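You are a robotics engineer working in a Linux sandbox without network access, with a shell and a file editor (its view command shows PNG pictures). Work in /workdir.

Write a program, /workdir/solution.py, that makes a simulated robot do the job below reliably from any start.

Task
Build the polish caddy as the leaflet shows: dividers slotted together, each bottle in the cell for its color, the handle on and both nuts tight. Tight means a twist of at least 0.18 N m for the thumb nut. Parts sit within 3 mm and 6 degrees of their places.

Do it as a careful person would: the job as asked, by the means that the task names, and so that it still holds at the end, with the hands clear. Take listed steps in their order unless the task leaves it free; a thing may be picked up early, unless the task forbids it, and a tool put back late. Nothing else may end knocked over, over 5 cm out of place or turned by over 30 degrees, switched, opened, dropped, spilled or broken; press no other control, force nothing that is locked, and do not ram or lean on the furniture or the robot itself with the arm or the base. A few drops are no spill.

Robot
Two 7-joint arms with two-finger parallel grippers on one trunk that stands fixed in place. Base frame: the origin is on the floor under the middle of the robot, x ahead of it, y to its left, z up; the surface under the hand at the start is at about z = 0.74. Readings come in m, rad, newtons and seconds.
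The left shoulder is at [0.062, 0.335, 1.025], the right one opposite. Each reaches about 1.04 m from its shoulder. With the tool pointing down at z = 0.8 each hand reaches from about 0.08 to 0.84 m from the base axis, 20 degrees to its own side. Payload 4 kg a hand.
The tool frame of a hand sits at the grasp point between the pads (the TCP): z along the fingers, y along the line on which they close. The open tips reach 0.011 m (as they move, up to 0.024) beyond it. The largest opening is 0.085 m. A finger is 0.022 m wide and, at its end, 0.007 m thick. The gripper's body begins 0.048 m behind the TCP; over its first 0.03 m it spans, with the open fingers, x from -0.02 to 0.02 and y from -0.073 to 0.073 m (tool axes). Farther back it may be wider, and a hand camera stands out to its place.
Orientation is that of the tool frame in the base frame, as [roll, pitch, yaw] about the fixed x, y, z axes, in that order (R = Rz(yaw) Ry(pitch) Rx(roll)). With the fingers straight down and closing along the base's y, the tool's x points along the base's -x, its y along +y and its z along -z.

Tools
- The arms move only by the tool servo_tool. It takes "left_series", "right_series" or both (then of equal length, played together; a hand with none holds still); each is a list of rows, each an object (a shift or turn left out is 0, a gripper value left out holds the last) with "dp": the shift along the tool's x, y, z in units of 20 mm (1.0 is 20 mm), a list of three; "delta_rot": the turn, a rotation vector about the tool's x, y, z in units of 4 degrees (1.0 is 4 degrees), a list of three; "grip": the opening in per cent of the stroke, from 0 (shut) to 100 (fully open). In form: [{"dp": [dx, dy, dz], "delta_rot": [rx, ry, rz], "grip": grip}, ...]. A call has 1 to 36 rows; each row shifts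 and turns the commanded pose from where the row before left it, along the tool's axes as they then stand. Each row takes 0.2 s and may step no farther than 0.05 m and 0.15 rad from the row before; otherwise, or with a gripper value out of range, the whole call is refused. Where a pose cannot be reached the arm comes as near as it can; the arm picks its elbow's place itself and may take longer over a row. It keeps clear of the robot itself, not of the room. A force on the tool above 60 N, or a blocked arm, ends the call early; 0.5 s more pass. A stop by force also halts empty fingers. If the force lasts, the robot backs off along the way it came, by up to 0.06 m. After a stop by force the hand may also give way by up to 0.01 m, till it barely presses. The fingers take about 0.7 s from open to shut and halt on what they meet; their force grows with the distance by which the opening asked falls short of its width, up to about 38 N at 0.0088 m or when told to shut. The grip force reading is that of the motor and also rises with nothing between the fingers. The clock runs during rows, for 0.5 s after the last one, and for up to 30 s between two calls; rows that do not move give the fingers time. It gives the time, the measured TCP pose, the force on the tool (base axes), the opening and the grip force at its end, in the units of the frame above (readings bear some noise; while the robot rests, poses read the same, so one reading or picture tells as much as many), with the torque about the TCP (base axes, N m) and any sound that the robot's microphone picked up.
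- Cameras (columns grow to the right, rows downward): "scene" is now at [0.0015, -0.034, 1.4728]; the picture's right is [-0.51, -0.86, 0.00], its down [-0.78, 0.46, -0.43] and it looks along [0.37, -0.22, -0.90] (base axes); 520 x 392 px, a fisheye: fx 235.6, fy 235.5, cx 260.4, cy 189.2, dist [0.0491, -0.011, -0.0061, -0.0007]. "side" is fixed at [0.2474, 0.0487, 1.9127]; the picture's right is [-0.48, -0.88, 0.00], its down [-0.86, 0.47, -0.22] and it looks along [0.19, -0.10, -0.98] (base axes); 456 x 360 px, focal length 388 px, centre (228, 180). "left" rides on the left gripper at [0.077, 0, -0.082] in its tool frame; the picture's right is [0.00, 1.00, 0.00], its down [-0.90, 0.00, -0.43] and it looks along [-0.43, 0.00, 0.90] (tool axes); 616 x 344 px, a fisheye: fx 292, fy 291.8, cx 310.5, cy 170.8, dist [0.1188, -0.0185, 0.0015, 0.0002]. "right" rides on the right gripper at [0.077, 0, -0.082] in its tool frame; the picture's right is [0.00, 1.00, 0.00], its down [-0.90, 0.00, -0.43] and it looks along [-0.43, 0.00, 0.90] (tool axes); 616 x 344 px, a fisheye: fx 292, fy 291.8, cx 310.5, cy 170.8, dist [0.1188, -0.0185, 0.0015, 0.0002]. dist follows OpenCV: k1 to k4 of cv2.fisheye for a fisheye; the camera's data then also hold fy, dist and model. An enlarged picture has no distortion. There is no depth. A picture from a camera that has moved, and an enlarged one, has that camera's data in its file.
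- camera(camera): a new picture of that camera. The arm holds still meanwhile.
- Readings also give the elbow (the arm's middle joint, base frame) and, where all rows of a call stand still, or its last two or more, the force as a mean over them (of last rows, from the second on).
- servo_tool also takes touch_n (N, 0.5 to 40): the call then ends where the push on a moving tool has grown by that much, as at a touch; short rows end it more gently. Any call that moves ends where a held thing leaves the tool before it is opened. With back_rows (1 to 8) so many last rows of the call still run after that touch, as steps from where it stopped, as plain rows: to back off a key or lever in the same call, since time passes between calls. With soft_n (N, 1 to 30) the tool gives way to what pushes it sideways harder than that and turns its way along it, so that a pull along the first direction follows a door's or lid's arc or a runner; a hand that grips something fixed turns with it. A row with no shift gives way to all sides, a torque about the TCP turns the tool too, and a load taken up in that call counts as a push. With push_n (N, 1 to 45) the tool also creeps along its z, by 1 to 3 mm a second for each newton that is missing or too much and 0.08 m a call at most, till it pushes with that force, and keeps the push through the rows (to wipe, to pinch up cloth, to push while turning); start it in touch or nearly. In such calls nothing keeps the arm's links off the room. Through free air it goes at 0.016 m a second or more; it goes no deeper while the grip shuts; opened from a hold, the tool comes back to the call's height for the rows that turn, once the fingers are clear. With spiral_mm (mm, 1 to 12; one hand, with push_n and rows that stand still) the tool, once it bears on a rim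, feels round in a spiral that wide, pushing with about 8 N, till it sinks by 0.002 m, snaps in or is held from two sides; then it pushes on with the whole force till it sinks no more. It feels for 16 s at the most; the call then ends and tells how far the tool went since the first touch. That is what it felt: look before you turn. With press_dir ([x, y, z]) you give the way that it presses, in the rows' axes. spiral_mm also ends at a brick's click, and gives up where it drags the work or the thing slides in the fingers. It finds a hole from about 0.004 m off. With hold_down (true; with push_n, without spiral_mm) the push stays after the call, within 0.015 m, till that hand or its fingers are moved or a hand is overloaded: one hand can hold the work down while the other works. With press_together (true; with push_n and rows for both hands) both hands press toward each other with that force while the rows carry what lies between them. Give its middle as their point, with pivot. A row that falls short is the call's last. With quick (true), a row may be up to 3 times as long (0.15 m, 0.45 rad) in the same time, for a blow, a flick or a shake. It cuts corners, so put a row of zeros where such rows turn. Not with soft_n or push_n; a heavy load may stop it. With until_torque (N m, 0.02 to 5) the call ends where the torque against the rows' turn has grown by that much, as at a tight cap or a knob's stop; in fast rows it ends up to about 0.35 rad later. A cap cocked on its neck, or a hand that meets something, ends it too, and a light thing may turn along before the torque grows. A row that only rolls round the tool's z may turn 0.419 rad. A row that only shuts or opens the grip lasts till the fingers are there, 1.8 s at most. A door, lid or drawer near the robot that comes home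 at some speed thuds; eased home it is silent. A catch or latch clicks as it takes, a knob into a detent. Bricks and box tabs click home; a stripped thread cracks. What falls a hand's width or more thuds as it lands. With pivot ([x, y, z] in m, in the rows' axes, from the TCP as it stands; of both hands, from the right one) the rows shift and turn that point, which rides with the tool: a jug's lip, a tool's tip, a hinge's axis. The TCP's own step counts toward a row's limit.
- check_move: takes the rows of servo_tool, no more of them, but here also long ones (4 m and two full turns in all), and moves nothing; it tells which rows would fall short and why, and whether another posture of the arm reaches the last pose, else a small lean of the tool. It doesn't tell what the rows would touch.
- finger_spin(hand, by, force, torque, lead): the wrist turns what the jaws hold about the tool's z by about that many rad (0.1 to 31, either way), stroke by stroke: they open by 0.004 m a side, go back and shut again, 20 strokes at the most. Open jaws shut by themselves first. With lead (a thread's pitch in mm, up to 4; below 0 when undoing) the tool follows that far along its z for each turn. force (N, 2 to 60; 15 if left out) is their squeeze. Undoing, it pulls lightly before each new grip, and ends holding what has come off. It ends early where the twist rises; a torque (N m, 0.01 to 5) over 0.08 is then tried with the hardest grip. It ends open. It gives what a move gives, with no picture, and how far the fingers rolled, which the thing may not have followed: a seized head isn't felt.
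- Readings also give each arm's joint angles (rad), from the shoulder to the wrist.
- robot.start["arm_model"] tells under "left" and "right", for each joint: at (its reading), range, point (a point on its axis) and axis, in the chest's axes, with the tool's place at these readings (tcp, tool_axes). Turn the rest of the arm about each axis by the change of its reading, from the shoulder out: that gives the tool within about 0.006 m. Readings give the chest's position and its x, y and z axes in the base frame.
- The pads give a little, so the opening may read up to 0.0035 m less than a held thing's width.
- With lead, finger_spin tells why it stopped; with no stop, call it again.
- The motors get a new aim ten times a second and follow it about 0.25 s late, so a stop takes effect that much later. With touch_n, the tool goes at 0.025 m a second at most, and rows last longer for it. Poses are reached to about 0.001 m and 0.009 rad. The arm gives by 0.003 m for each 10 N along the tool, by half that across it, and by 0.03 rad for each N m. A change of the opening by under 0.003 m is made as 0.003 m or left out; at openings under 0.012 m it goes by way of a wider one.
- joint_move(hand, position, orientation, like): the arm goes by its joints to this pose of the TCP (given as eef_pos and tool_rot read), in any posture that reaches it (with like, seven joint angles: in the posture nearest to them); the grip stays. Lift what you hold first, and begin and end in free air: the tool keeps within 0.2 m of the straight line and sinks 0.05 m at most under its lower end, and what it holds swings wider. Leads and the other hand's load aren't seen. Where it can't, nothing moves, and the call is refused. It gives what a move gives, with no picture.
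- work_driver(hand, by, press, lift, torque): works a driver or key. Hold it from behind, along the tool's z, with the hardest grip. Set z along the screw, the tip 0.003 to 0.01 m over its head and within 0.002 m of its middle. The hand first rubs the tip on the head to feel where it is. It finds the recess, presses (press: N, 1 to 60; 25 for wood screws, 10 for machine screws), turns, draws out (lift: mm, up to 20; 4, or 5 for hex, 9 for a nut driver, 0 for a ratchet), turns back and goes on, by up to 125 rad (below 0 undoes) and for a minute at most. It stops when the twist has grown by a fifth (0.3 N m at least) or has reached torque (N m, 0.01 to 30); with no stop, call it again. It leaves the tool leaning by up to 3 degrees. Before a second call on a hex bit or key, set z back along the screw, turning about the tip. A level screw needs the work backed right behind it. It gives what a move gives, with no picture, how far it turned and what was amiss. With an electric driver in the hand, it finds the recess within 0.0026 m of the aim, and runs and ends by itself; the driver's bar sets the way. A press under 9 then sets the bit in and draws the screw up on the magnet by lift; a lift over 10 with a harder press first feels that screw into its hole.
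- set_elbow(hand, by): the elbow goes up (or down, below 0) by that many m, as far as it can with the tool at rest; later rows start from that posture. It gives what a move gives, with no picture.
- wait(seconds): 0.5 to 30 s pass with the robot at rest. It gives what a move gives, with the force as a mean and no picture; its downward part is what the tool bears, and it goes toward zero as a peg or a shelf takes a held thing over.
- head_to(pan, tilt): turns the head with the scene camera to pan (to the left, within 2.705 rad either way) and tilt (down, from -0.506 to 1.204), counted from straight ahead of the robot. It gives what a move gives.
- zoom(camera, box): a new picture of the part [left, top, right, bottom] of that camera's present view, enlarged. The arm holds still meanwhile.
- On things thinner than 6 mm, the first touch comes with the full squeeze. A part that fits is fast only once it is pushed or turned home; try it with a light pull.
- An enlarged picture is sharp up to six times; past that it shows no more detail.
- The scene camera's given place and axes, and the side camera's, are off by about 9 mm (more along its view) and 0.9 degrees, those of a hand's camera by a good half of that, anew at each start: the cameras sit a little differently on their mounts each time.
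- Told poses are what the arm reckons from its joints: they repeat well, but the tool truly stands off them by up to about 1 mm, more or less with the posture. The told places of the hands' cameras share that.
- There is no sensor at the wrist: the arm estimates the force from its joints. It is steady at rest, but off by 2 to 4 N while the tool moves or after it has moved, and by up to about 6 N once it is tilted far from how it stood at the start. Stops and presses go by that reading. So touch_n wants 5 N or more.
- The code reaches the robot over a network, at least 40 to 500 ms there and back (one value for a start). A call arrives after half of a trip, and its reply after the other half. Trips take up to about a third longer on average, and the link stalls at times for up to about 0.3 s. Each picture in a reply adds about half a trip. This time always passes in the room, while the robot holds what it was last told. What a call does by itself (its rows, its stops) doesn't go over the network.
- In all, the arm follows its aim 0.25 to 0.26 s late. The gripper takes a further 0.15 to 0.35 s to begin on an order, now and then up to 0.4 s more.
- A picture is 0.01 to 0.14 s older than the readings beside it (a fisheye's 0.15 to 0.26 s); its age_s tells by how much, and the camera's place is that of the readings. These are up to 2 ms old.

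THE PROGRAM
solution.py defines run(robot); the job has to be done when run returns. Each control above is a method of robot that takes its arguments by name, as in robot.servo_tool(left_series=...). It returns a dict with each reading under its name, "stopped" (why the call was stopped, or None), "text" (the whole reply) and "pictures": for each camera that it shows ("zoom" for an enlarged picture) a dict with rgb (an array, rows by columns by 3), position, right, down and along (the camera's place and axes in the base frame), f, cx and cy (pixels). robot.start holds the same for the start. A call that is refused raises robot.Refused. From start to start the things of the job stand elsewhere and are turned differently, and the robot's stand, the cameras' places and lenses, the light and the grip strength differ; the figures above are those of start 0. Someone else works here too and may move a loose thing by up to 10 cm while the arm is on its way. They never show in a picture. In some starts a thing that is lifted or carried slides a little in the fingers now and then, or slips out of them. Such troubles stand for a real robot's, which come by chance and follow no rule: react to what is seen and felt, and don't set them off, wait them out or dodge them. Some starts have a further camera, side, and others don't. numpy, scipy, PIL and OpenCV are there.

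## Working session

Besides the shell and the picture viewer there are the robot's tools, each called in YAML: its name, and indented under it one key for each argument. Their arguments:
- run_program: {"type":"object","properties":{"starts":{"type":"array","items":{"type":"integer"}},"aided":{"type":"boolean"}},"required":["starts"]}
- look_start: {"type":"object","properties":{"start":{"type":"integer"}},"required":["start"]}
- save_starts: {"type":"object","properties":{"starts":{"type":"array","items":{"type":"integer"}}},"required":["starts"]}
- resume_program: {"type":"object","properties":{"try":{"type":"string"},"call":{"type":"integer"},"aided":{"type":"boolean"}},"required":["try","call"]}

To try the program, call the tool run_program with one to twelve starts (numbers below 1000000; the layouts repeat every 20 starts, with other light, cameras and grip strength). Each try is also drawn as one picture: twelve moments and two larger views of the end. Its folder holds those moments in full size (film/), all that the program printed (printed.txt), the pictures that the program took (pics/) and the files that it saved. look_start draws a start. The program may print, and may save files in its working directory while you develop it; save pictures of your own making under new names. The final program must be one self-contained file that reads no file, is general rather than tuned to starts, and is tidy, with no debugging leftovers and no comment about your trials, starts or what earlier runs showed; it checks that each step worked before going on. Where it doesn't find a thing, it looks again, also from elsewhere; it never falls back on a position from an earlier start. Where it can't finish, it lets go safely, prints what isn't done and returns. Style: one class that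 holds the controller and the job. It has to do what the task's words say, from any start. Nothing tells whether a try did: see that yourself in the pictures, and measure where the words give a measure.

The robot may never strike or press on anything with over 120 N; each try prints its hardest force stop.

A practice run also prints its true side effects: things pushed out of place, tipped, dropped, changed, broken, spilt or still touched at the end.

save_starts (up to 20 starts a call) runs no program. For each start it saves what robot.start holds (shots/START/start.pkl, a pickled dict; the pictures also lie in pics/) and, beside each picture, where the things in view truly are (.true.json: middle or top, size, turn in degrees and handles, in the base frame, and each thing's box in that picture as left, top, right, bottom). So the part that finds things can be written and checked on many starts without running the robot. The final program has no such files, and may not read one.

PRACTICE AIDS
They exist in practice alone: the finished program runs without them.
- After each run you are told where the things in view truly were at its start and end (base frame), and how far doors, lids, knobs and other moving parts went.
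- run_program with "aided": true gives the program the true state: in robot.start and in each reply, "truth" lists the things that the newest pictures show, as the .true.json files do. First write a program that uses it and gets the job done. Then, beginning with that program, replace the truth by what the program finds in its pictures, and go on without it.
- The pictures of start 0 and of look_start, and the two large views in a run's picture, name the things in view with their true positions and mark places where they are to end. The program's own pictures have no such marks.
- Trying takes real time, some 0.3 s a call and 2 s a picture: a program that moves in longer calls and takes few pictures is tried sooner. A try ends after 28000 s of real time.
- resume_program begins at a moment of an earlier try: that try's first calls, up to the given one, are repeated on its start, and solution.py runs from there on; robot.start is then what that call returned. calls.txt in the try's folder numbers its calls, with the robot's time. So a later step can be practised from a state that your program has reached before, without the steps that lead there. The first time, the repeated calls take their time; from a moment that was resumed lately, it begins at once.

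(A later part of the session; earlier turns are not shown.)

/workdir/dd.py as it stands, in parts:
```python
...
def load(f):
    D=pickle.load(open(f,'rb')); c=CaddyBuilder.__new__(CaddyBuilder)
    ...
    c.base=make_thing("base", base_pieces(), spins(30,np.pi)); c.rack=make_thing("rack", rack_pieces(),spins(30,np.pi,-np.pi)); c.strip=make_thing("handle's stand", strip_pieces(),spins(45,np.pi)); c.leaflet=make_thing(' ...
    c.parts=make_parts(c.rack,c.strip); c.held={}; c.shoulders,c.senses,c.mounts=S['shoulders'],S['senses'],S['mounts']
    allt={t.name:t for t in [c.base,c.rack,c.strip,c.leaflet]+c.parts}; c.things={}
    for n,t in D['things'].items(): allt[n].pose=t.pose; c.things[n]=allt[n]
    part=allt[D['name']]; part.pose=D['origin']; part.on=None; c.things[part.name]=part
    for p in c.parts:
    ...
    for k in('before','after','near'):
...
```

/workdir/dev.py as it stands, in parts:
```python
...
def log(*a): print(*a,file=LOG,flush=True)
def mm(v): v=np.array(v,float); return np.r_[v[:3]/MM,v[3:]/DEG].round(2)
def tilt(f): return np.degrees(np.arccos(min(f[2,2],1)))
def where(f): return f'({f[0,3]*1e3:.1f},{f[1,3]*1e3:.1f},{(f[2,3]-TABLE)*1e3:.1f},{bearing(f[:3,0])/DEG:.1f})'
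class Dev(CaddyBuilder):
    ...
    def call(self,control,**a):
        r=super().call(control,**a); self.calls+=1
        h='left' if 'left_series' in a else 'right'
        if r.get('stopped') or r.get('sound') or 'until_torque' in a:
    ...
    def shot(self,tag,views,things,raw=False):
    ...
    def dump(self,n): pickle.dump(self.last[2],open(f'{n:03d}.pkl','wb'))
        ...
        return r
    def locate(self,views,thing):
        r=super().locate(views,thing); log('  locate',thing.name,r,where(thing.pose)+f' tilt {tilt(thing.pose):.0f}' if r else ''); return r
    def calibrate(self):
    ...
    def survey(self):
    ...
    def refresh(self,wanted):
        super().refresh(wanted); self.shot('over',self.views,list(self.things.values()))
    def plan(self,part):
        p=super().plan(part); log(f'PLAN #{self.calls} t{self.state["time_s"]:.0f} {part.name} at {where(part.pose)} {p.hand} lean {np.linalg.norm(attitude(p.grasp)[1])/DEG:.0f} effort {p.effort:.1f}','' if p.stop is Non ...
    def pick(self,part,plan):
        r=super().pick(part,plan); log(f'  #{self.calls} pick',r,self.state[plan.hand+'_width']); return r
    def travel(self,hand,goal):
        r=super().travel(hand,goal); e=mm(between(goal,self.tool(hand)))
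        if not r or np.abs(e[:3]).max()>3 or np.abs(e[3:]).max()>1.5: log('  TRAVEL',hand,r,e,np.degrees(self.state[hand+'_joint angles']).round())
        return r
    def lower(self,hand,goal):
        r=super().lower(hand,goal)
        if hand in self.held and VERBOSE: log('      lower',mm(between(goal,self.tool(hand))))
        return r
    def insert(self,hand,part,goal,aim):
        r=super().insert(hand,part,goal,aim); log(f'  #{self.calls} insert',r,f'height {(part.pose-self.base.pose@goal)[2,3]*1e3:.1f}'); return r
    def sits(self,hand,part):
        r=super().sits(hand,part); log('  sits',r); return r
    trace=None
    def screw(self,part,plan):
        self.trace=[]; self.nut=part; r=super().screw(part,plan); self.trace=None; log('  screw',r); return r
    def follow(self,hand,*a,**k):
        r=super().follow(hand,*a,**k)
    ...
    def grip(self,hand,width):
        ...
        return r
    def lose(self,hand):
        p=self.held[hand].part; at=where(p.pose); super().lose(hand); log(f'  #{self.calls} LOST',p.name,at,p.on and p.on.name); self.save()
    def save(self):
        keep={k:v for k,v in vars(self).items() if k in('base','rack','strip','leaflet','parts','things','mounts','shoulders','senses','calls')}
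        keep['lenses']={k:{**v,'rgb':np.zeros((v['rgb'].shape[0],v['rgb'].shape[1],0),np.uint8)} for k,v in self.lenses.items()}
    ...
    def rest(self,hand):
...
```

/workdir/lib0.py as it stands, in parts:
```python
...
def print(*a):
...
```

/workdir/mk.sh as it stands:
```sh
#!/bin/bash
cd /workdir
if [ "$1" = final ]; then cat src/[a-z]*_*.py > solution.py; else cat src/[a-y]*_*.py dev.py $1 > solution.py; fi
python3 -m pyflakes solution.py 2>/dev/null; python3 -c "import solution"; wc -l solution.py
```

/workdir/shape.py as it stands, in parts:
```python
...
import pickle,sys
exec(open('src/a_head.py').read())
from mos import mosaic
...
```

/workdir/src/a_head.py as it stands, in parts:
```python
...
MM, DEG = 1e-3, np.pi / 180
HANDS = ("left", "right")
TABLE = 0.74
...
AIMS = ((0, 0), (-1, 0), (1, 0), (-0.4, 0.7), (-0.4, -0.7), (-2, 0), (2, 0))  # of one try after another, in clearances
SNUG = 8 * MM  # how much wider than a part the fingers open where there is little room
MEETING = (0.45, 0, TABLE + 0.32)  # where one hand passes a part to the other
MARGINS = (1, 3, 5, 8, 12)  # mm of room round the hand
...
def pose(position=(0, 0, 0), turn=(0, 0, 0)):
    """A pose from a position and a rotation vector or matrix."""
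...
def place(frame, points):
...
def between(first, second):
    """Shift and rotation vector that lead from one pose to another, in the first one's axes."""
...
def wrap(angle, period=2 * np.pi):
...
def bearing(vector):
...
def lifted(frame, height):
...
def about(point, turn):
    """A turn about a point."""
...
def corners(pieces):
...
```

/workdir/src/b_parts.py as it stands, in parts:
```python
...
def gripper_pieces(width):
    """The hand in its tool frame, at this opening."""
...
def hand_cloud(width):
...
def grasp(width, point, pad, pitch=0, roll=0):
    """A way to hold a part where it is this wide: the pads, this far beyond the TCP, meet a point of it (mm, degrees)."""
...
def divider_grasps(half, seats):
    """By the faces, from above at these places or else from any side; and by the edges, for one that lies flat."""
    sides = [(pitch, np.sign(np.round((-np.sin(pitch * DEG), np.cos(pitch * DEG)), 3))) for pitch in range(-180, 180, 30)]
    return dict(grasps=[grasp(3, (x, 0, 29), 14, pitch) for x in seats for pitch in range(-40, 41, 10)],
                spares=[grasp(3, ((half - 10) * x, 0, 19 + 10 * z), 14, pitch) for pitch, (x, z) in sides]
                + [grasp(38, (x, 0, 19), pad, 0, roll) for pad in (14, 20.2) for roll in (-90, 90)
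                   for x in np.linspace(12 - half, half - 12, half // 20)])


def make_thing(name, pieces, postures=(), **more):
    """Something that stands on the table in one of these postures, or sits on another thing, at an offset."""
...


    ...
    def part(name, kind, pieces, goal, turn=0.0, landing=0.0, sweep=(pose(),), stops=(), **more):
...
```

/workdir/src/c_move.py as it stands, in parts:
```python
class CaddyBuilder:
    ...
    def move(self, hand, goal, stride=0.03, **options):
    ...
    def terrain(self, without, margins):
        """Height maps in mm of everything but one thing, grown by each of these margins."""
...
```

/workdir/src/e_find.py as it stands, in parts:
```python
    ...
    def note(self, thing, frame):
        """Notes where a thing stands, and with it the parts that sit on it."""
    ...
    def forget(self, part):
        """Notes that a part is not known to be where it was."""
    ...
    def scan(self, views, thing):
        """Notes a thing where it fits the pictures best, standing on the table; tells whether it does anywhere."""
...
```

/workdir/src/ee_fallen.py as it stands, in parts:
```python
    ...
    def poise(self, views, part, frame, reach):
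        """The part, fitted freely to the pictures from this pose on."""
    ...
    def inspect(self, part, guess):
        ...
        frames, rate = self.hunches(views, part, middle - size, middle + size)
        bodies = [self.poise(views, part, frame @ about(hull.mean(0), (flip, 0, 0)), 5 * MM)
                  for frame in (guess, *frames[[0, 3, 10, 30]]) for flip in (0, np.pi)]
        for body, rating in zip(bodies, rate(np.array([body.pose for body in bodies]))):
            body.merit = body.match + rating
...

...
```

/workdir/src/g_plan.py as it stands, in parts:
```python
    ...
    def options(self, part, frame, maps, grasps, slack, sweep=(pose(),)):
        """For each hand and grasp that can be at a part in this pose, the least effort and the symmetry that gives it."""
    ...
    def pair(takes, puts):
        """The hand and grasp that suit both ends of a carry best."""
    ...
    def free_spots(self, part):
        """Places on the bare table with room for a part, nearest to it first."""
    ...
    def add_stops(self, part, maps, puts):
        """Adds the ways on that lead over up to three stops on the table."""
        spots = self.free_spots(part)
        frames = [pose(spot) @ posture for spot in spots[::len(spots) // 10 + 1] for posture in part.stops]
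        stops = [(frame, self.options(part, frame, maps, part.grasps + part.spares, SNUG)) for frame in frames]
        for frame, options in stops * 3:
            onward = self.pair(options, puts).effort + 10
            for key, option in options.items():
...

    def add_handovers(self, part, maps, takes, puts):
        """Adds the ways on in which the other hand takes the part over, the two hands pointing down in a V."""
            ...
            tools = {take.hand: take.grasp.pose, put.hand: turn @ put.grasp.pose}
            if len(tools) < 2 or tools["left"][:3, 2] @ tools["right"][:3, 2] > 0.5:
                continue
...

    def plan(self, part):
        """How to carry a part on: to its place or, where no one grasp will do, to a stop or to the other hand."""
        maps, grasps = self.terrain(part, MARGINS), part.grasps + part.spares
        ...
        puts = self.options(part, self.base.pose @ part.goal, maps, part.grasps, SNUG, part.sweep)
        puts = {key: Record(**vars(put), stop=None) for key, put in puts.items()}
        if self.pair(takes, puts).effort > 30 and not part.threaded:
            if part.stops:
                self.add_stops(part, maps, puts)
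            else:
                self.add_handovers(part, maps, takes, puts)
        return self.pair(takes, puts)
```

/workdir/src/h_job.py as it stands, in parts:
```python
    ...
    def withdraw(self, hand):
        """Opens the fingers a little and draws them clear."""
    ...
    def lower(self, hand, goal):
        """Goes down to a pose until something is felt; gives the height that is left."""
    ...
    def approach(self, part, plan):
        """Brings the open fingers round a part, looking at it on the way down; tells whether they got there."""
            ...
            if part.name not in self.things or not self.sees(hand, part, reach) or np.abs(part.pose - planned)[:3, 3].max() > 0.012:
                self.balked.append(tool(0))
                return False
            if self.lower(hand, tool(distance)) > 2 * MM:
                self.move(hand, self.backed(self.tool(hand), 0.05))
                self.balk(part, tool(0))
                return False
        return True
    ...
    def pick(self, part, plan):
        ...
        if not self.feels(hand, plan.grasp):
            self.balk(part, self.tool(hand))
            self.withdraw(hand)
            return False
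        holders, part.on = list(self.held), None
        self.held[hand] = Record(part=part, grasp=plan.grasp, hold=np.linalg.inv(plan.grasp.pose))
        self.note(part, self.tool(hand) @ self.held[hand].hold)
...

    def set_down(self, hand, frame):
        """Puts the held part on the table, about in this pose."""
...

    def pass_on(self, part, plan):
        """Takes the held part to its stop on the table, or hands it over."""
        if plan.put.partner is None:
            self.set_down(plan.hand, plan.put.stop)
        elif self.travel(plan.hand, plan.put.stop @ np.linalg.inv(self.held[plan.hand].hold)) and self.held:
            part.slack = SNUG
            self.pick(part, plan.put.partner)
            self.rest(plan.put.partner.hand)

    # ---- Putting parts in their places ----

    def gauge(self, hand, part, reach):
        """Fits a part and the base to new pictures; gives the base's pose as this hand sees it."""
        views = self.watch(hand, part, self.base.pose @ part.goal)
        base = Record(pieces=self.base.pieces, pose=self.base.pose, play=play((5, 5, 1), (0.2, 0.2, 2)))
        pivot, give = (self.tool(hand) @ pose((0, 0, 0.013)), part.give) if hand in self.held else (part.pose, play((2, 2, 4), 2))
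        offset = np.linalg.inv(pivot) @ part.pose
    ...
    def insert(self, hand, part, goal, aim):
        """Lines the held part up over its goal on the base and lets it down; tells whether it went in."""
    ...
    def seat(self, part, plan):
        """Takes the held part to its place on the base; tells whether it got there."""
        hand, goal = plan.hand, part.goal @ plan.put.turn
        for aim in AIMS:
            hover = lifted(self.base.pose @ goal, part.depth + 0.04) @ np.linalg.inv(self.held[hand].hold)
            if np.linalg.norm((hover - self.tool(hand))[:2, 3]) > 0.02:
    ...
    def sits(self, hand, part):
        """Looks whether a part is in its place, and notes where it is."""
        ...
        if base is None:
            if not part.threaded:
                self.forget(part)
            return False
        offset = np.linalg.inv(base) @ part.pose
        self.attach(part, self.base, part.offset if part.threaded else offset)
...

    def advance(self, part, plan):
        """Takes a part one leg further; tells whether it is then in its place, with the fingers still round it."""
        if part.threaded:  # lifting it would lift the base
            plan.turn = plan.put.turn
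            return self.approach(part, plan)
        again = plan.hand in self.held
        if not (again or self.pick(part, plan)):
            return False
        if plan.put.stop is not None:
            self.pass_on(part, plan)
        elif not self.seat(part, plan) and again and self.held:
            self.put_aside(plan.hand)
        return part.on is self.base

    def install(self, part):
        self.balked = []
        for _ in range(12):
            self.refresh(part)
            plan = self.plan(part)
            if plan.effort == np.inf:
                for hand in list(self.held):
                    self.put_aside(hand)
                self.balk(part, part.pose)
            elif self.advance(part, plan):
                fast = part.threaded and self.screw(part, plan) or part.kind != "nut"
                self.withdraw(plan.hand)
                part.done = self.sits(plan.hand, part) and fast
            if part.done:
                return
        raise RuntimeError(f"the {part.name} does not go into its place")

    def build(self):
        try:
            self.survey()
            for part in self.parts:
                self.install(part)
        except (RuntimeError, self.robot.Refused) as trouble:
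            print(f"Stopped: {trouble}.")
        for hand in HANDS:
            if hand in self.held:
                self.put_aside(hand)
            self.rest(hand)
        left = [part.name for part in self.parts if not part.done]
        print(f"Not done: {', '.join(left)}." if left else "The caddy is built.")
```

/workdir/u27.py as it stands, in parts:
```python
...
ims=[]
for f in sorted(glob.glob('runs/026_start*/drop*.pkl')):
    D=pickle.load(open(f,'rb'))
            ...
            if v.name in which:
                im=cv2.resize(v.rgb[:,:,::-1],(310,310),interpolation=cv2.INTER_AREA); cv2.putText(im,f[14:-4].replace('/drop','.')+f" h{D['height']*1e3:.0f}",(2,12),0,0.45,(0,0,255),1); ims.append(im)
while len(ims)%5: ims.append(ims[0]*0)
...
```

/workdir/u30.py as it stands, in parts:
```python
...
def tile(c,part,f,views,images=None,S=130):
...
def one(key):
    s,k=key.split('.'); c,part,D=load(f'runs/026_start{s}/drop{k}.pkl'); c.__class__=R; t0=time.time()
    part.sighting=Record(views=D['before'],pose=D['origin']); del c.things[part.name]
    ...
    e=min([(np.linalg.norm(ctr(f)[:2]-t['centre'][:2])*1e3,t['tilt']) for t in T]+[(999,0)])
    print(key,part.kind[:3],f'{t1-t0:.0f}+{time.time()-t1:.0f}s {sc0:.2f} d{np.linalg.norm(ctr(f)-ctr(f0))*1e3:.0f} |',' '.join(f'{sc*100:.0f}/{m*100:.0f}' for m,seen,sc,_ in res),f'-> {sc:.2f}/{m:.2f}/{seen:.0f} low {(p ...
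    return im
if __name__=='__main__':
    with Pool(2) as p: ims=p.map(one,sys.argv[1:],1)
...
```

```bash
cd /workdir; sed -i 's/^cd \/workdir/cd \/workdir; export LC_ALL=C/' mk.sh; python3 - <<'E'
s=open('dev.py').read()
a=s.index("    def plan(self,part):"); b=s.index("    def pick(self")
s=s[:a]+'''    def plan(self,part):
        t=time.time(); p=super().plan(part)
        if p.effort==np.inf: log(f'PLAN #{self.calls} t{self.state["time_s"]:.0f} {part.name} at {where(part.pose)} NONE'); self.save(); return p
        k=[w is p.grasp for w in part.grasps+part.spares].index(True)
        log(f'PLAN #{self.calls} t{self.state["time_s"]:.0f} {part.name} at {where(part.pose)} {p.hand} g{k}/{len(part.grasps)} w{p.grasp.width*1e3:.0f} lean {tilt(-part.pose@p.turn@p.grasp.pose):.0f} effort {p.effort:.1f}','' if p.put.stop is None else ('handover ' if p.put.partner else 'stop ')+where(p.put.stop)+f' tilt {tilt(p.put.stop):.0f} {time.time()-t:.0f}s')
        if p.put.stop is not None: self.save()
        return p
    def inspect(self,part,guess):
        b=super().inspect(part,guess); n=self.shot('inspect_'+part.name.replace(' ','_'),self.last[0],[Record(pieces=part.pieces,pose=b.pose)])
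        log(f'  [{n}] #{self.calls} inspect {where(guess)} -> {where(b.pose)} tilt {tilt(b.pose):.0f} match {b.match:.2f} merit {b.merit:.2f}'); return b
    def rummage(self,views,part):
        t=time.time(); r=super().rummage(views,part); log('  rummage',part.name,r,where(part.pose),f'tilt {tilt(part.pose):.0f} on',part.on and part.on.name,f'{time.time()-t:.0f}s'); return r
    def sees(self,hand,part,reach):
        p0=part.pose; r=super().sees(hand,part,reach)
        if self.held:
            n=self.shot('sees_'+part.name.replace(' ','_'),self.last[0],self.last[1]); log(f'  [{n}] #{self.calls} sees {r} {self.last[1][0].match:.2f}/{self.last[1][0].seen:.0f}',mm(between(p0,part.pose)))
        return r
    def balk(self,part,tool): log(f'  #{self.calls} BALK'); super().balk(part,tool)
    def put_aside(self,hand): log(f'  #{self.calls} ASIDE'); super().put_aside(hand)
'''+s[b:]
a=s.index("    def lose(self"); b=s.index("    def save(self")
s=s[:a]+s[b:]
s=s.replace("        r=super().call(control,**a); self.calls+=1\n","        held=dict(self.held); r=super().call(control,**a); self.calls+=1\n        for h,g in held.items():\n            if h not in self.held: log(f'  #{self.calls} LOST',g.part.name,where(g.part.pose))\n")
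s=s.replace("'senses','calls')","'senses','calls','held','balked')").replace("def tilt(f): return np.degrees(np.arccos(min(f[2,2],1)))","def tilt(f): return np.degrees(np.arccos(np.clip(f[2,2],-1,1)))")
s=s.replace("    def locate(self,views,thing):\n        r=super().locate(views,thing)","    def scan(self,views,thing):\n        r=super().scan(views,thing)")
open('dev.py','w').write(s)
s=open('dd.py').read()
s=s.replace("c.held={};","c.held={}; c.balked=[]; c.before=D['before'];").replace("part.on=None; c.things[part.name]=part","part.former=D['origin']; part.on=None")
open('dd.py','w').write(s)
E
./mk.sh; cat > u31.py <<'E'
# dataset: inspect + plan with the program's own code
from dd import *
import time,os
from multiprocessing import Pool
from u30 import tile
def one(key):
    s,k=key.split('.'); c,part,D=load(f'runs/026_start{s}/drop{k}.pkl'); t0=time.time()
    c.look=lambda name,*a: next(v for v in D['near'] if v.name==name)
    cache=f'/tmp/found_{key}.pkl'
    if os.path.exists(cache): ok,f,on,best=pickle.load(open(cache,'rb'))
    else:
        seen=[]; ins=c.inspect; c.inspect=lambda *a: (seen.append(ins(*a)),seen[-1])[1]
        ok=c.rummage(D['after'],part); f=part.pose; on=part.on and part.on.name; best=[(round(b.match,2),round(b.merit,2)) for b in seen]; pickle.dump((ok,f,on,best),open(cache,'wb'))
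    t1=time.time(); out=f'{key} {part.name[:9]} {ok} '+' '.join(f'{a:.2f}/{b:.2f}' for a,b in best)
    if ok:
        part.slack=SNUG; c.note(part,f); p=c.plan(part); out+=f' tilt {tilt(f):.0f} on {on} | {p.effort:.0f}'
        if p.effort<np.inf:
            j=[w is p.grasp for w in part.grasps+part.spares].index(True)
            out+=f' {p.hand[0]} g{j}/{len(part.grasps)} w{p.grasp.width*1e3:.0f} lean {tilt(-f@p.turn@p.grasp.pose):.0f} '+('' if p.put.stop is None else ('handover' if p.put.partner else f'stop {tilt(p.put.stop):.0f}'))
    print(out,f'{t1-t0:.0f}+{time.time()-t1:.0f}s',flush=True)
if __name__=='__main__':
    with Pool(2) as p: p.map(one,sys.argv[1:],1)
E
OMP_NUM_THREADS=1 timeout 560 python3 u31.py 0.0 0.1 1.1 2.0 4.0 5.1 7.0 8.1 10.0 11.1 14.0 6.2 10.1 0.3 4.3 5.2 5.3 6.4 7.3 8.2 10.3 11.3 2>&1 | tail -30
```

```text
1602 solution.py
0.0 short div True 0.88/1.50 0.66/0.71 0.40/0.44 tilt 15 on base | 5 r g13/18 w3 lean 15  17+0s
0.1 short div True 0.38/0.43 0.41/0.40 0.94/0.96 tilt 6 on rack | 5 l g4/18 w3 lean 6  17+0s
1.1 short div True 0.92/1.49 0.00/0.00 0.00/0.00 tilt 135 on base | inf 16+0s
2.0 short div True 0.92/1.48 0.91/1.47 0.37/0.41 tilt 84 on None | inf 17+0s
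4.0 short div False 0.26/0.44 0.29/0.32 0.29/0.32 18+0s
5.1 short div True 0.79/1.46 0.79/1.45 0.66/0.72 tilt 89 on base | inf 17+0s
7.0 short div True 0.90/1.64 0.52/0.57 0.69/0.57 tilt 90 on None | inf 17+0s
8.1 short div True 0.85/1.42 0.85/1.42 0.00/0.00 tilt 90 on base | 35 r g33/18 w38 lean 0 handover 18+2s
10.0 short div True 0.63/1.14 0.38/0.41 0.30/0.31 tilt 5 on base | 6 r g5/18 w3 lean 11  19+0s
11.1 short div True 0.70/1.10 0.22/0.20 0.01/0.00 tilt 79 on base | inf 18+0s
/workdir/solution.py:1165: UserWarning: Optimal rotation is not uniquely or poorly defined for the given sets of vectors.
  upright = Rotation.align_vectors([(0, 1, 0), (0, 0, -1)], [right - left, right + left])[0].as_matrix()
14.0 short div True 0.83/1.05 0.53/0.57 0.35/0.41 tilt 180 on None | inf 16+1s
6.2 short div True 0.29/0.38 0.38/0.41 0.65/0.64 tilt 0 on rack | inf 17+0s
0.3 nut 1 True 0.96/1.47 0.96/1.48 0.95/1.47 tilt 0 on None | 4 l g0/1 w26 lean 15  17+0s
10.1 short div True 0.26/0.40 0.26/0.40 0.63/0.66 tilt 176 on rack | inf 18+1s
5.2 nut 1 True 0.87/1.29 0.44/0.89 0.00/-0.13 tilt 90 on None | 42 r g2/1 w26 lean 0 stop 90 16+5s
4.3 nut 1 True 0.86/1.32 0.86/1.31 0.86/1.32 tilt 180 on None | 45 l g7/1 w26 lean 45 stop 90 16+8s
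5.3 nut 2 False 0.41/0.65 0.49/0.67 13+0s
7.3 nut 1 True 0.61/0.94 0.63/0.93 tilt 0 on None | 4 l g0/1 w26 lean 15  13+0s
6.4 nut 2 True 0.91/1.47 0.88/1.44 0.90/1.46 tilt 180 on None | 45 l g3/1 w26 lean 45 stop 90 18+8s
8.2 nut 1 True 0.91/1.45 0.89/1.43 tilt 180 on None | 45 l g3/1 w26 lean 45 stop 90 13+6s
10.3 nut 1 True 0.78/1.31 0.78/1.31 0.79/1.31 tilt 180 on None | 45 l g3/1 w26 lean 45 stop 90 16+7s
11.3 nut 2 True 0.68/1.10 0.72/1.13 0.70/1.11 tilt 180 on None | 45 l g3/1 w26 lean 45 stop 90 17+6s
```

```bash
cd /workdir; sed -i 's/for pad in (14, 20.2)/for pad in (14, 20.6)/' src/b_parts.py; ./mk.sh; cat > /tmp/t.py <<'E'
import sys; sys.path.insert(0,'/workdir')
from dd import *
from u30 import tile
ims=[]
for key in sys.argv[1:]:
    s,k=key.split('.'); c,part,D=load(f'runs/026_start{s}/drop{k}.pkl'); ok,f,on,best=pickle.load(open(f'/tmp/found_{key}.pkl','rb'))
    part.slack=SNUG; c.note(part,f); maps=c.terrain(part,MARGINS); G=part.grasps+part.spares
    takes=c.options(part,f,maps,G,SNUG); puts=c.options(part,c.base.pose@part.goal,maps,part.grasps,SNUG)
    P=place(f,corners(part.pieces))
    print(key,where(f),'z',((P[:,2].min()-TABLE)*1e3).round(1),((P[:,2].max()-TABLE)*1e3).round(1),'up',f[2,:3].round(2),'takes',[k[0][0]+str(k[1]) for k in takes],'puts',len(puts),c.plan(part).effort)
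    ims.append(tile(c,part,f,D['near'],[np.zeros((10,10,2))],170)[:,:510])
while len(ims)%3: ims.append(ims[0]*0)
cv2.imwrite('/tmp/a.png',np.vstack([np.hstack(ims[k:k+3]) for k in range(0,len(ims),3)]))
E
python3 /tmp/t.py 1.1 2.0 5.1 7.0 11.1 14.0 6.2 10.1 2>&1 | grep -v "Warn\|upright ="
```

```text
1602 solution.py
1.1 (543.2,-109.1,41.7,-177.4) z 13.8 42.8 up [ 0.   -0.71 -0.7 ] takes [] puts 26 inf
2.0 (432.6,-165.9,22.3,-172.2) z -0.4 49.2 up [0.5  0.86 0.11] takes [] puts 26 inf
5.1 (400.0,76.0,30.4,-4.1) z 14.0 47.5 up [-0.35  0.94  0.02] takes [] puts 36 inf
7.0 (351.4,56.1,1.5,163.4) z 0.0 3.0 up [-0.  1.  0.] takes ['l34', 'l35', 'l36', 'l37', 'r34', 'r35', 'r36', 'r37'] puts 28 35.03595780019256
11.1 (517.9,26.8,44.7,36.6) z 33.7 63.1 up [0.22 0.96 0.19] takes [] puts 28 inf
14.0 (188.8,-3.1,38.0,-7.6) z 0.0 38.0 up [-0. -0. -1.] takes ['l18', 'l19', 'l29', 'r18', 'r19', 'r29'] puts 28 inf
6.2 (617.8,403.8,0.0,97.2) z 0.0 38.0 up [-0. -0.  1.] takes [] puts 24 inf
10.1 (498.3,268.5,50.4,-66.3) z 12.0 51.0 up [-0.01  0.07 -1.  ] takes ['l18', 'l19', 'l29', 'r19', 'r29'] puts 25 inf
```

View /tmp/a.png

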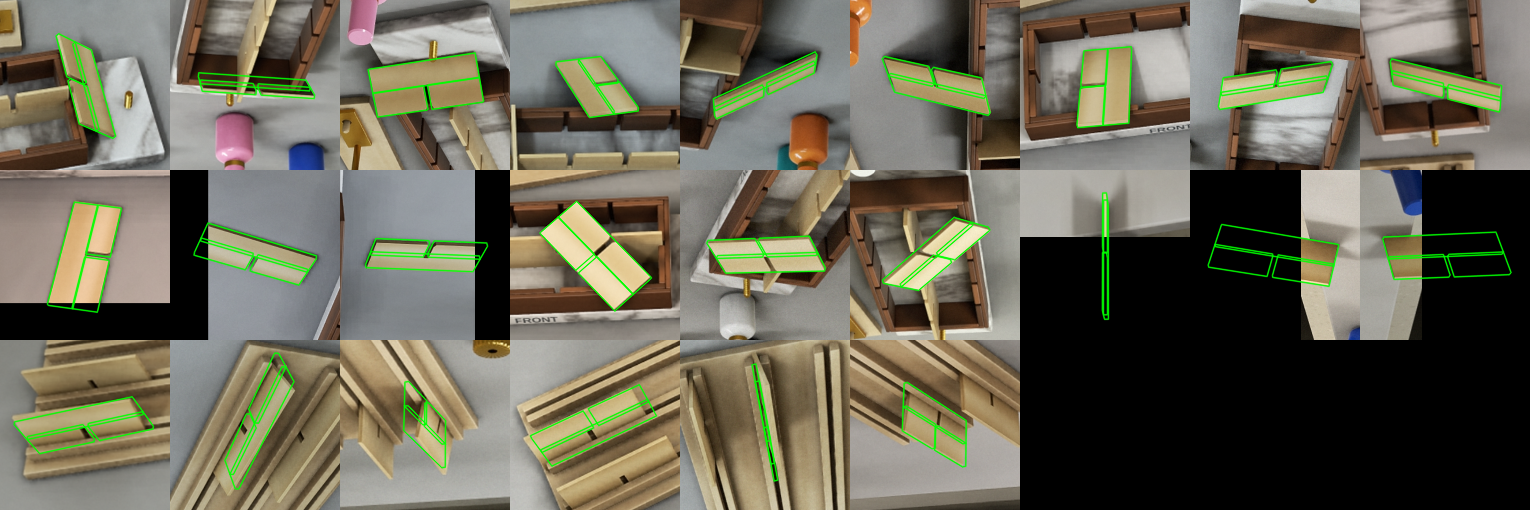

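```bash
cd /workdir; python3 - <<'E'
def sub(f,a,b):
    s=open('src/'+f).read(); assert s.count(a)==1,(f,a); open('src/'+f,'w').write(s.replace(a,b))
sub('b_parts.py','for pitch in range(-180, 180, 30)]','for pitch in np.arange(-180, 180, 22.5)]')
sub('b_parts.py','half - 12, half // 20)])','half - 12, 7)])')
sub('g_plan.py','if len(tools) < 2 or tools["left"][:3, 2] @ tools["right"][:3, 2] > 0.5:','if len(tools) < 2 or not -0.35 < tools["left"][:3, 2] @ tools["right"][:3, 2] < 0.5:')
E
./mk.sh; python3 /tmp/t.py 2.0 5.1 11.1 14.0 2>&1 | cut -c1-200; python3 - <<'E'
from dd import *
for f in sorted(glob.glob('runs/026_start*/drop*.pkl')):
    D=pickle.load(open(f,'rb'))
    if 'divider' in D['name'] and not D['over']:
        o=D['origin']; mid=place(o,(0,0,0.019))
        T=[t for tr in D['truth'] for t in tr or [] if t['name']==D['name'].rstrip(' 1234')]
        t=min(T,key=lambda t:np.linalg.norm(t['centre']-mid))
        print(f.split('start')[1].replace('/drop','.')[:-4],f"h{D['height']*1e3:.0f}",(place(np.linalg.inv(o),t['centre'])*1e3-(0,0,19)).round(),'yaw',round(wrap(t['yaw']-bearing(o[:3,0])/DEG,180)),'tilt',t['tilt'],t['foot_top_z'])
E
```

```text
1602 solution.py
2.0 (432.6,-165.9,22.3,-172.2) z -0.4 49.2 up [0.5  0.86 0.11] takes [] puts 26 inf
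5.1 (400.0,76.0,30.4,-4.1) z 14.0 47.5 up [-0.35  0.94  0.02] takes ['l43', 'l44', 'l56', 'l57', 'l58', 'r43', 'r44', 'r56', 'r57', 'r58'] puts 36 40.012883438265504
11.1 (517.9,26.8,44.7,36.6) z 33.7 63.1 up [0.22 0.96 0.19] takes ['l39', 'l42', 'l53', 'l56', 'r39', 'r53'] puts 28 50.46943056872463
14.0 (188.8,-3.1,38.0,-7.6) z 0.0 38.0 up [-0. -0. -1.] takes ['l18', 'l19', 'l20', 'l32', 'l33', 'r18', 'r19', 'r20', 'r32', 'r33'] puts 28 inf
0.1 h52 [-1. -2.  0.] yaw 0 tilt 7 [0.748, 0.786]
0.2 h43 [-0.  1. -0.] yaw -1 tilt 0 [0.748, 0.786]
1.0 h56 [-1. -1.  0.] yaw 0 tilt 0 [0.748, 0.786]
10.1 h72 [-8.  2. -0.] yaw 0 tilt 11 [0.748, 0.786]
10.2 h28 [-1. -3. -0.] yaw 0 tilt 11 [0.748, 0.786]
11.0 h20 [-0. -0. -0.] yaw 0 tilt 3 [0.748, 0.786]
14.1 h56 [ 0.  1. -0.] yaw 0 tilt 0 [0.748, 0.786]
14.2 h103 [ 2. -1. -0.] yaw 0 tilt 1 [0.748, 0.786]
2.1 h33 [-0.  1. -0.] yaw 0 tilt 11 [0.748, 0.786]
2.2 h51 [ 1. -0. -0.] yaw 0 tilt 0 [0.748, 0.786]
4.1 h53 [-4.  0. -0.] yaw 0 tilt 1 [0.748, 0.786]
4.2 h24 [ 1. -1. -0.] yaw 0 tilt 3 [0.748, 0.786]
5.0 h82 [ 1.  0. -0.] yaw 0 tilt 0 [0.748, 0.786]
6.1 h30 [-0. -0. -0.] yaw -1 tilt 0 [0.748, 0.786]
6.2 h55 [-1.  3. -0.] yaw 0 tilt 11 [0.748, 0.786]
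7.2 h74 [ 1. -1. -0.] yaw 0 tilt 0 [0.748, 0.786]
8.0 h78 [ 1.  3. -0.] yaw 1 tilt 11 [0.748, 0.786]
```

```bash
cd /workdir; cat > /tmp/t2.py <<'E'
import sys; sys.path.insert(0,'/workdir')
from dd import *
c,part,D=load('runs/026_start14/drop0.pkl'); G=part.grasps+part.spares
def gap(A,B,wa,wb):
    points = place(np.linalg.inv(A) @ B, hand_cloud(wb))
    g=[(np.c_[points, np.ones(len(points))] @ solid.planes.T).max(1).min() for solid in gripper_pieces(wa)]
    return round(min(g)*1e3),int(np.argmin(g))
for a in (20,32,22,30,24):
    print(a,G[a].pose[:3,2].round(2),place(G[a].pose,(0,0,.014)).round(3),[(b,gap(G[a].pose,G[b].pose,0.011,0.011)) for b in range(18) if -0.35<G[a].pose[:3,2]@G[b].pose[:3,2]<0.5])
E
python3 /tmp/t2.py
```

```text
20 [-0.71  0.    0.71] [0.03 0.   0.01] [(0, (23, 4)), (1, (27, 4)), (9, (1, 4)), (10, (0, 4))]
32 [0.71 0.   0.71] [-0.03  0.    0.01] [(7, (0, 4)), (8, (1, 4)), (16, (27, 4)), (17, (23, 4))]
22 [-1. -0. -0.] [0.03 0.   0.02] [(2, (16, 4)), (3, (20, 4)), (4, (24, 4)), (5, (27, 4)), (6, (27, 4)), (11, (-3, 7)), (12, (-3, 7)), (13, (-2, 4)), (14, (-4, 5)), (15, (-5, 5))]
30 [ 1. -0. -0.] [-0.03  0.    0.02] [(2, (-5, 5)), (3, (-4, 5)), (4, (-2, 4)), (5, (-3, 7)), (6, (-3, 7)), (11, (27, 4)), (12, (27, 4)), (13, (24, 4)), (14, (20, 4)), (15, (16, 4))]
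24 [-0.71 -0.   -0.71] [0.03 0.   0.03] [(6, (18, 4)), (7, (17, 4)), (8, (16, 4)), (15, (-5, 5)), (16, (-5, 5)), (17, (-6, 5))]
```

```bash
cd /workdir; python3 - <<'E'
def sub(f,a,b):
    s=open('src/'+f).read(); assert s.count(a)==1,(f,a); open('src/'+f,'w').write(s.replace(a,b))
s=open('src/b_parts.py').read(); a=s.index('    sides = [(pitch'); b=s.index('def make_thing')
s=s[:a]+'''    sides = [(pitch, np.sign(np.round((-np.sin(pitch * DEG), np.cos(pitch * DEG)), 3))) for pitch in np.arange(-180, 180, 22.5)]
    faces = [grasp(3, ((half - inset) * x, 0, 19 + 10 * z), 14, pitch) for pitch, (x, z) in sides for inset in (10, 45)]
    edges = [grasp(38, (x, 0, 19), pad, pitch, roll) for pad, pitch in ((14, 0), (14, -25), (14, 25), (20.6, 0))
             for roll in (-90, 90) for x in np.linspace(12 - half, half - 12, 7)]
    return dict(grasps=[grasp(3, (x, 0, 29), 14, pitch) for x in seats for pitch in range(-40, 41, 10)], spares=faces + edges)


'''+s[b:]
open('src/b_parts.py','w').write(s)
sub('ee_fallen.py','''        bodies = [self.poise(views, part, frame @ about(hull.mean(0), (flip, 0, 0)), 5 * MM)
                  for frame in (guess, *frames[[0, 3, 10, 30]]) for flip in (0, np.pi)]
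''','''        starts = [guess @ pose(turn=(lean * DEG, 0, 0)) for lean in (0, -10, 10)]
        starts += [frame @ about(hull.mean(0), (flip, 0, 0)) for frame in frames[[0, 3, 10, 30]] for flip in (0, np.pi)]
        bodies = [self.poise(views, part, frame, 7 * MM) for frame in starts]
''')
E
./mk.sh; python3 /tmp/t.py 1.1 2.0 14.0 2>&1 | cut -c1-220; rm /tmp/found_*; OMP_NUM_THREADS=1 timeout 560 python3 u31.py 0.1 0.2 1.0 10.1 10.2 11.0 14.1 14.2 2.1 2.2 4.1 4.2 5.0 6.1 6.2 7.2 8.0 0.5 1.5 2.6 4.6 5.5 6.6 7.6 10.6 11.5 14.6 0.6 4.7 2>&1 | tail -30
```

```text
1603 solution.py
1.1 (543.2,-109.1,41.7,-177.4) z 13.8 42.8 up [ 0.   -0.71 -0.7 ] takes [] puts 26 inf
2.0 (432.6,-165.9,22.3,-172.2) z -0.4 49.2 up [0.5  0.86 0.11] takes ['l65', 'l66', 'l67', 'r65', 'r66', 'r67'] puts 26 inf
14.0 (188.8,-3.1,38.0,-7.6) z 0.0 38.0 up [-0. -0. -1.] takes ['l18', 'l19', 'l20', 'l21', 'l22', 'l23', 'l46', 'l47', 'l48', 'l49', 'r18', 'r19', 'r20', 'r21', 'r22', 'r23', 'r46', 'r47', 'r48', 'r49'] puts 28 55.858843
0.2 short div True 0.60/0.61 0.00/0.00 0.95/0.96 tilt 0 on rack | 5 l g13/18 w3 lean 0  18+0s
0.1 short div True 0.38/0.44 0.38/0.39 0.94/0.96 tilt 6 on rack | 5 l g4/18 w3 lean 6  19+0s
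10.1 short div True 0.27/0.41 0.25/0.39 0.90/0.97 tilt 12 on rack | 6 l g4/18 w3 lean 12  20+0s
1.0 short div True 0.67/0.62 0.64/0.52 0.95/0.95 tilt 0 on rack | 5 l g4/18 w3 lean 0  21+0s
10.2 short div True 0.54/0.69 0.53/0.68 0.86/0.91 tilt 11 on rack | 6 r g4/18 w3 lean 11  19+0s
11.0 short div True 0.39/0.39 0.56/0.53 0.94/0.93 tilt 3 on rack | 5 l g4/18 w3 lean 3  21+0s
14.2 short div True 0.58/0.52 0.00/0.00 0.90/0.88 tilt 1 on rack | 5 l g4/18 w3 lean 1  15+0s
14.1 short div True 0.82/0.82 0.67/0.59 0.90/0.91 tilt 0 on rack | 5 l g4/18 w3 lean 0  16+0s
2.2 short div True 0.00/0.00 0.00/0.00 0.82/0.82 tilt 0 on rack | 5 r g4/18 w3 lean 0  15+0s
2.1 short div True 0.32/0.49 0.44/0.49 0.91/0.93 tilt 11 on rack | 6 l g4/18 w3 lean 11  17+0s
4.1 short div True 0.77/0.80 0.40/0.44 0.94/0.98 tilt 1 on rack | 5 l g4/18 w3 lean 1  18+0s
4.2 short div True 0.57/0.62 0.44/0.49 0.89/0.91 tilt 2 on rack | 5 l g4/18 w3 lean 2  17+0s
5.0 long divi True 0.70/0.71 0.75/0.79 0.94/0.96 tilt 0 on rack | 3 l g4/9 w3 lean 0  19+0s
6.1 short div True 0.53/0.60 0.50/0.60 0.95/0.96 tilt 0 on rack | 6 l g4/18 w3 lean 0  17+0s
7.2 short div True 0.73/0.68 0.71/0.67 0.83/0.84 tilt 2 on rack | 5 l g4/18 w3 lean 2  16+0s
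6.2 short div True 0.29/0.38 0.34/0.40 0.95/0.95 tilt 11 on rack | 6 l g4/18 w3 lean 11  17+0s
8.0 short div True 0.37/0.44 0.23/0.34 0.86/0.89 tilt 12 on rack | 6 l g4/18 w3 lean 12  19+0s
0.5 pink bott True 0.89/1.40 0.89/1.39 0.87/1.38 tilt 90 on None | 38 r g13/9 w33 lean 0 stop 90 17+8s
1.5 orange bo True 0.63/0.97 0.00/0.00 tilt 52 on base | 6 l g7/9 w17 lean 12  12+1s
2.6 green bot True 0.80/1.23 0.81/1.23 0.00/0.00 tilt 84 on base | 10 l g0/9 w17 lean 39  16+0s
4.6 green bot True 0.74/1.22 0.74/1.21 0.74/1.21 tilt 88 on base | 10 l g0/9 w17 lean 43  17+0s
5.5 red bottl True 0.74/1.12 0.73/1.10 0.00/0.00 tilt 84 on base | 24 r g19/9 w33 lean 16 stop 90 16+5s
6.6 yellow bo True 0.64/1.23 0.65/1.22 0.00/0.00 tilt 88 on base | 14 l g8/9 w17 lean 40  17+0s
7.6 teal bott True 0.66/0.91 0.66/0.92 0.00/0.00 tilt 90 on base | inf 16+4s
10.6 teal bott True 0.74/1.08 0.74/1.09 0.00/0.00 tilt 62 on base | 23 l g0/9 w17 lean 21  17+1s
11.5 green bot True 0.67/1.12 0.67/1.11 0.00/0.00 tilt 90 on None | 11 r g7/9 w17 lean 50  17+0s
14.6 green bot True 0.78/1.28 0.77/1.27 0.00/0.00 tilt 0 on base | 3 l g3/9 w17 lean 0  17+1s
0.6 teal bott True 0.63/0.85 0.63/0.82 0.00/0.00 tilt 0 on base | 3 r g3/9 w17 lean 0  15+1s
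4.7 handle False 0.26/0.43 0.24/0.29 0.26/0.34 19+0s
```

```bash
cd /workdir; python3 - <<'E'
def sub(f,a,b):
    s=open('src/'+f).read(); assert s.count(a)==1,(f,a); open('src/'+f,'w').write(s.replace(a,b))
def cut(f,a,b,new=''):
    s=open('src/'+f).read(); i=s.index(a); j=s.index(b,i); open('src/'+f,'w').write(s[:i]+new+s[j:])
sub('g_plan.py','''        """Adds the ways on that lead over up to three stops on the table."""
        spots = self.free_spots(part)
        frames = [pose(spot) @ posture for spot in spots[::len(spots) // 10 + 1] for posture in part.stops]
''','''        """Adds the ways on that lead over up to three stops on the table, and as a last resort any stop at all."""
        spots, points = self.free_spots(part), place(part.pose, corners(part.pieces))
        postures = part.stops or [pose(-np.r_[points.mean(0)[:2], points[:, 2].min() - 0.01]) @ part.pose]
        frames = [pose(spot) @ posture for spot in spots[::len(spots) // 10 + 1] for posture in postures]
''')
sub('g_plan.py','onward = self.pair(options, puts).effort + 10','onward = min(self.pair(options, puts).effort + 10, 200)')
sub('g_plan.py','def plan(self, part):','def plan(self, part, aside):')
sub('g_plan.py','''to a stop or to the other hand."""''','''to the other hand or to a stop."""''')
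sub('g_plan.py','''        puts = {key: Record(**vars(put), stop=None) for key, put in puts.items()}
''','''        puts = {key: Record(**vars(put), stop=None) for key, put in puts.items() if not aside}
''')
sub('g_plan.py','''            if part.stops:
                self.add_stops(part, maps, puts)
            else:
                self.add_handovers(part, maps, takes, puts)
''','''            if not part.stops:
                self.add_handovers(part, maps, takes, puts)
            self.add_stops(part, maps, puts)
''')
cut('h_job.py','    def set_down','    # ---- Putting parts','''    def pass_on(self, part, plan):
        """Takes the held part to its stop: on the table, where it is let go, or in the air for the other hand."""
        hand, partner = plan.hand, plan.put.partner
        tool = plan.put.stop @ np.linalg.inv(self.held[hand].hold)
        if not (self.travel(hand, lifted(tool, 0.03)) and self.held):
            return
        if partner:
            part.slack = SNUG
            self.pick(part, partner)
            self.rest(partner.hand)
        else:
            self.lower(hand, lifted(tool, -0.012))
            self.withdraw(hand)
            self.forget(part)

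''')
sub('h_job.py','hold=np.linalg.inv(plan.grasp.pose))','hold=np.linalg.inv(plan.grasp.pose), rounds=0)')
sub('h_job.py','''        for aim in AIMS:
''','''        self.held[hand].rounds += 1
        for aim in AIMS:
''')
cut('h_job.py','    def advance','        left = [part.name','''    def advance(self, part, plan):
        """Takes a part one leg further; tells whether it is then in its place, with the fingers still round it."""
        if plan.effort == np.inf:
            self.doubt(part)
        elif part.threaded:  # lifting it would lift the base
            plan.turn = plan.put.turn
            return self.approach(part, plan)
        elif plan.hand in self.held or self.pick(part, plan):
            if plan.put.stop is None:
                return self.seat(part, plan)
            self.pass_on(part, plan)
        return False

    def install(self, part):
        self.balked = []
        for _ in range(12):
            self.refresh(part)
            plan = self.plan(part, aside=any(grip.rounds >= 2 for grip in self.held.values()))
            if self.advance(part, plan):
                fast = part.threaded and self.screw(part, plan) or part.kind != "nut"
                self.withdraw(plan.hand)
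                part.done = self.sits(plan.hand, part) and fast
            if part.done:
                return
        raise RuntimeError(f"the {part.name} does not go into its place")

    def clear_away(self):
        """Puts down what is still held and takes the hands away."""
        for part in self.parts * 3:
            if any(grip.part is part for grip in self.held.values()):
                self.advance(part, self.plan(part, aside=True))
        for hand in HANDS:
            self.rest(hand)

    def build(self):
        try:
            try:
                self.survey()
                for part in self.parts:
                    self.install(part)
            finally:
                self.clear_away()
        except (RuntimeError, self.robot.Refused) as trouble:
            print(f"Stopped: {trouble}.")
''')
cut('h_job.py','    def balk','    def pick','''    def doubt(self, part):
        """Has a part that lies loose searched for anew."""
        if not (self.held or part.threaded):
            self.forget(part)

''')
sub('h_job.py','''                self.balk(part, tool(0))
''','''                self.balked.append(tool(0))
                self.doubt(part)
''')
sub('h_job.py','''            self.balk(part, self.tool(hand))
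''','''            self.balked.append(self.tool(hand))
            self.doubt(part)
''')
sub('h_job.py','''            if not part.threaded:
                self.forget(part)
            return False
''','''            self.doubt(part)
            return False
''')
sub('a_head.py','MEETING = (0.45, 0, TABLE + 0.32)','MEETING = (0.45, 0, TABLE + 0.29)')
s=open('dev.py').read()
s=s.replace("def plan(self,part):\n        t=time.time(); p=super().plan(part)","def plan(self,part,aside):\n        t=time.time(); p=super().plan(part,aside)\n        if aside: log('  ASIDE')")
s=s.replace("    def balk(self,part,tool): log(f'  #{self.calls} BALK'); super().balk(part,tool)\n","    def doubt(self,part): log(f'  #{self.calls} DOUBT'); super().doubt(part)\n")
s=s.replace("    def put_aside(self,hand): log(f'  #{self.calls} ASIDE'); super().put_aside(hand)\n","")
open('dev.py','w').write(s)
E
sed -i 's/c.plan(part)/c.plan(part,False)/' u31.py /tmp/t.py
cat > x6.py <<'E'

class Dropper(Dev):
    todo={}
    def pick(self,part,plan):
        if not super().pick(part,plan): return False
        if part.name not in self.todo: return True
        mode=self.todo.pop(part.name); hand=plan.hand; rng=self.rng; hold=np.linalg.inv(self.held[hand].hold); mid=corners(part.pieces).mean(0)
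        f=lifted(part.pose,rng.uniform(0.0,0.03))
        if mode=='table':
            spots=self.free_spots(part); f=pose(np.array(spots[rng.integers(min(6,len(spots)))])+(0,0,0.04),part.pose[:3,:3])
        if mode=='base': f=pose((*rng.uniform(-0.02,0.02,2),0.06))@self.base.pose@part.goal@(plan.put.turn if plan.put.stop is None else pose())
        self.travel(hand,lifted(f,0.02)@hold)
        if hand not in self.held: return False
        a=rng.uniform(0,2*np.pi); lean=np.array([np.cos(a),np.sin(a),0])*{'bottle':35,'nut':40,'divider':20,'handle':8}[part.kind]*DEG
        if part.kind=='divider': lean=part.pose[:3,0]*rng.choice([-1,1])*20*DEG
        self.move(hand,about(place(part.pose,mid),lean)@self.tool(hand))
        log('INJECT',part.name,mode,where(part.pose))
        self.grip(hand,self.state[hand+'_width']+0.02); self.move(hand,lifted(self.tool(hand),0.04)); self.grip(hand,0)
        return False
    def screw(self,part,plan): return True
    def build(self):
        self.survey(); self.rng=rng=np.random.default_rng(int(self.base.pose[0,3]*1e6)); P=self.parts
        b1,b2=P[5+rng.integers(5)],P[10+rng.integers(5)]
        self.todo={P[1].name:'table',P[2].name:rng.choice(['here','base']),b1.name:'here',b2.name:rng.choice(['here','base']),P[16].name:'here',P[17].name:'here'}
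        if rng.random()<0.3: self.todo[P[0].name]=rng.choice(['here','table'])
        for part in (P[0],P[1],P[2],b1,b2,P[16],P[17]):
            try: self.install(part); log('DONE',part.name)
            except RuntimeError as e:
                log('GAVEUP',part.name,e); self.clear_away()
                if part is P[0]: break
def run(robot):
    c=Dropper(robot); t0=time.time()
    try: c.build()
    except Exception: log(traceback.format_exc()); print(traceback.format_exc()[-400:])
    log('END',c.state['time_s'],c.calls,time.time()-t0)
E
./mk.sh x6.py; python3 /tmp/t.py 2.0 7.0 2>&1 | cut -c1-60,150-400
```

```text
1630 solution.py
Traceback (most recent call last):
  File "/tmp/t.py", line 6, in <module>
    s,k=key.split('.'); c,part,D=load(f'runs/026_start{s}/dr
                                                            
FileNotFoundError: [Errno 2] No such file or directory: '/tm
```

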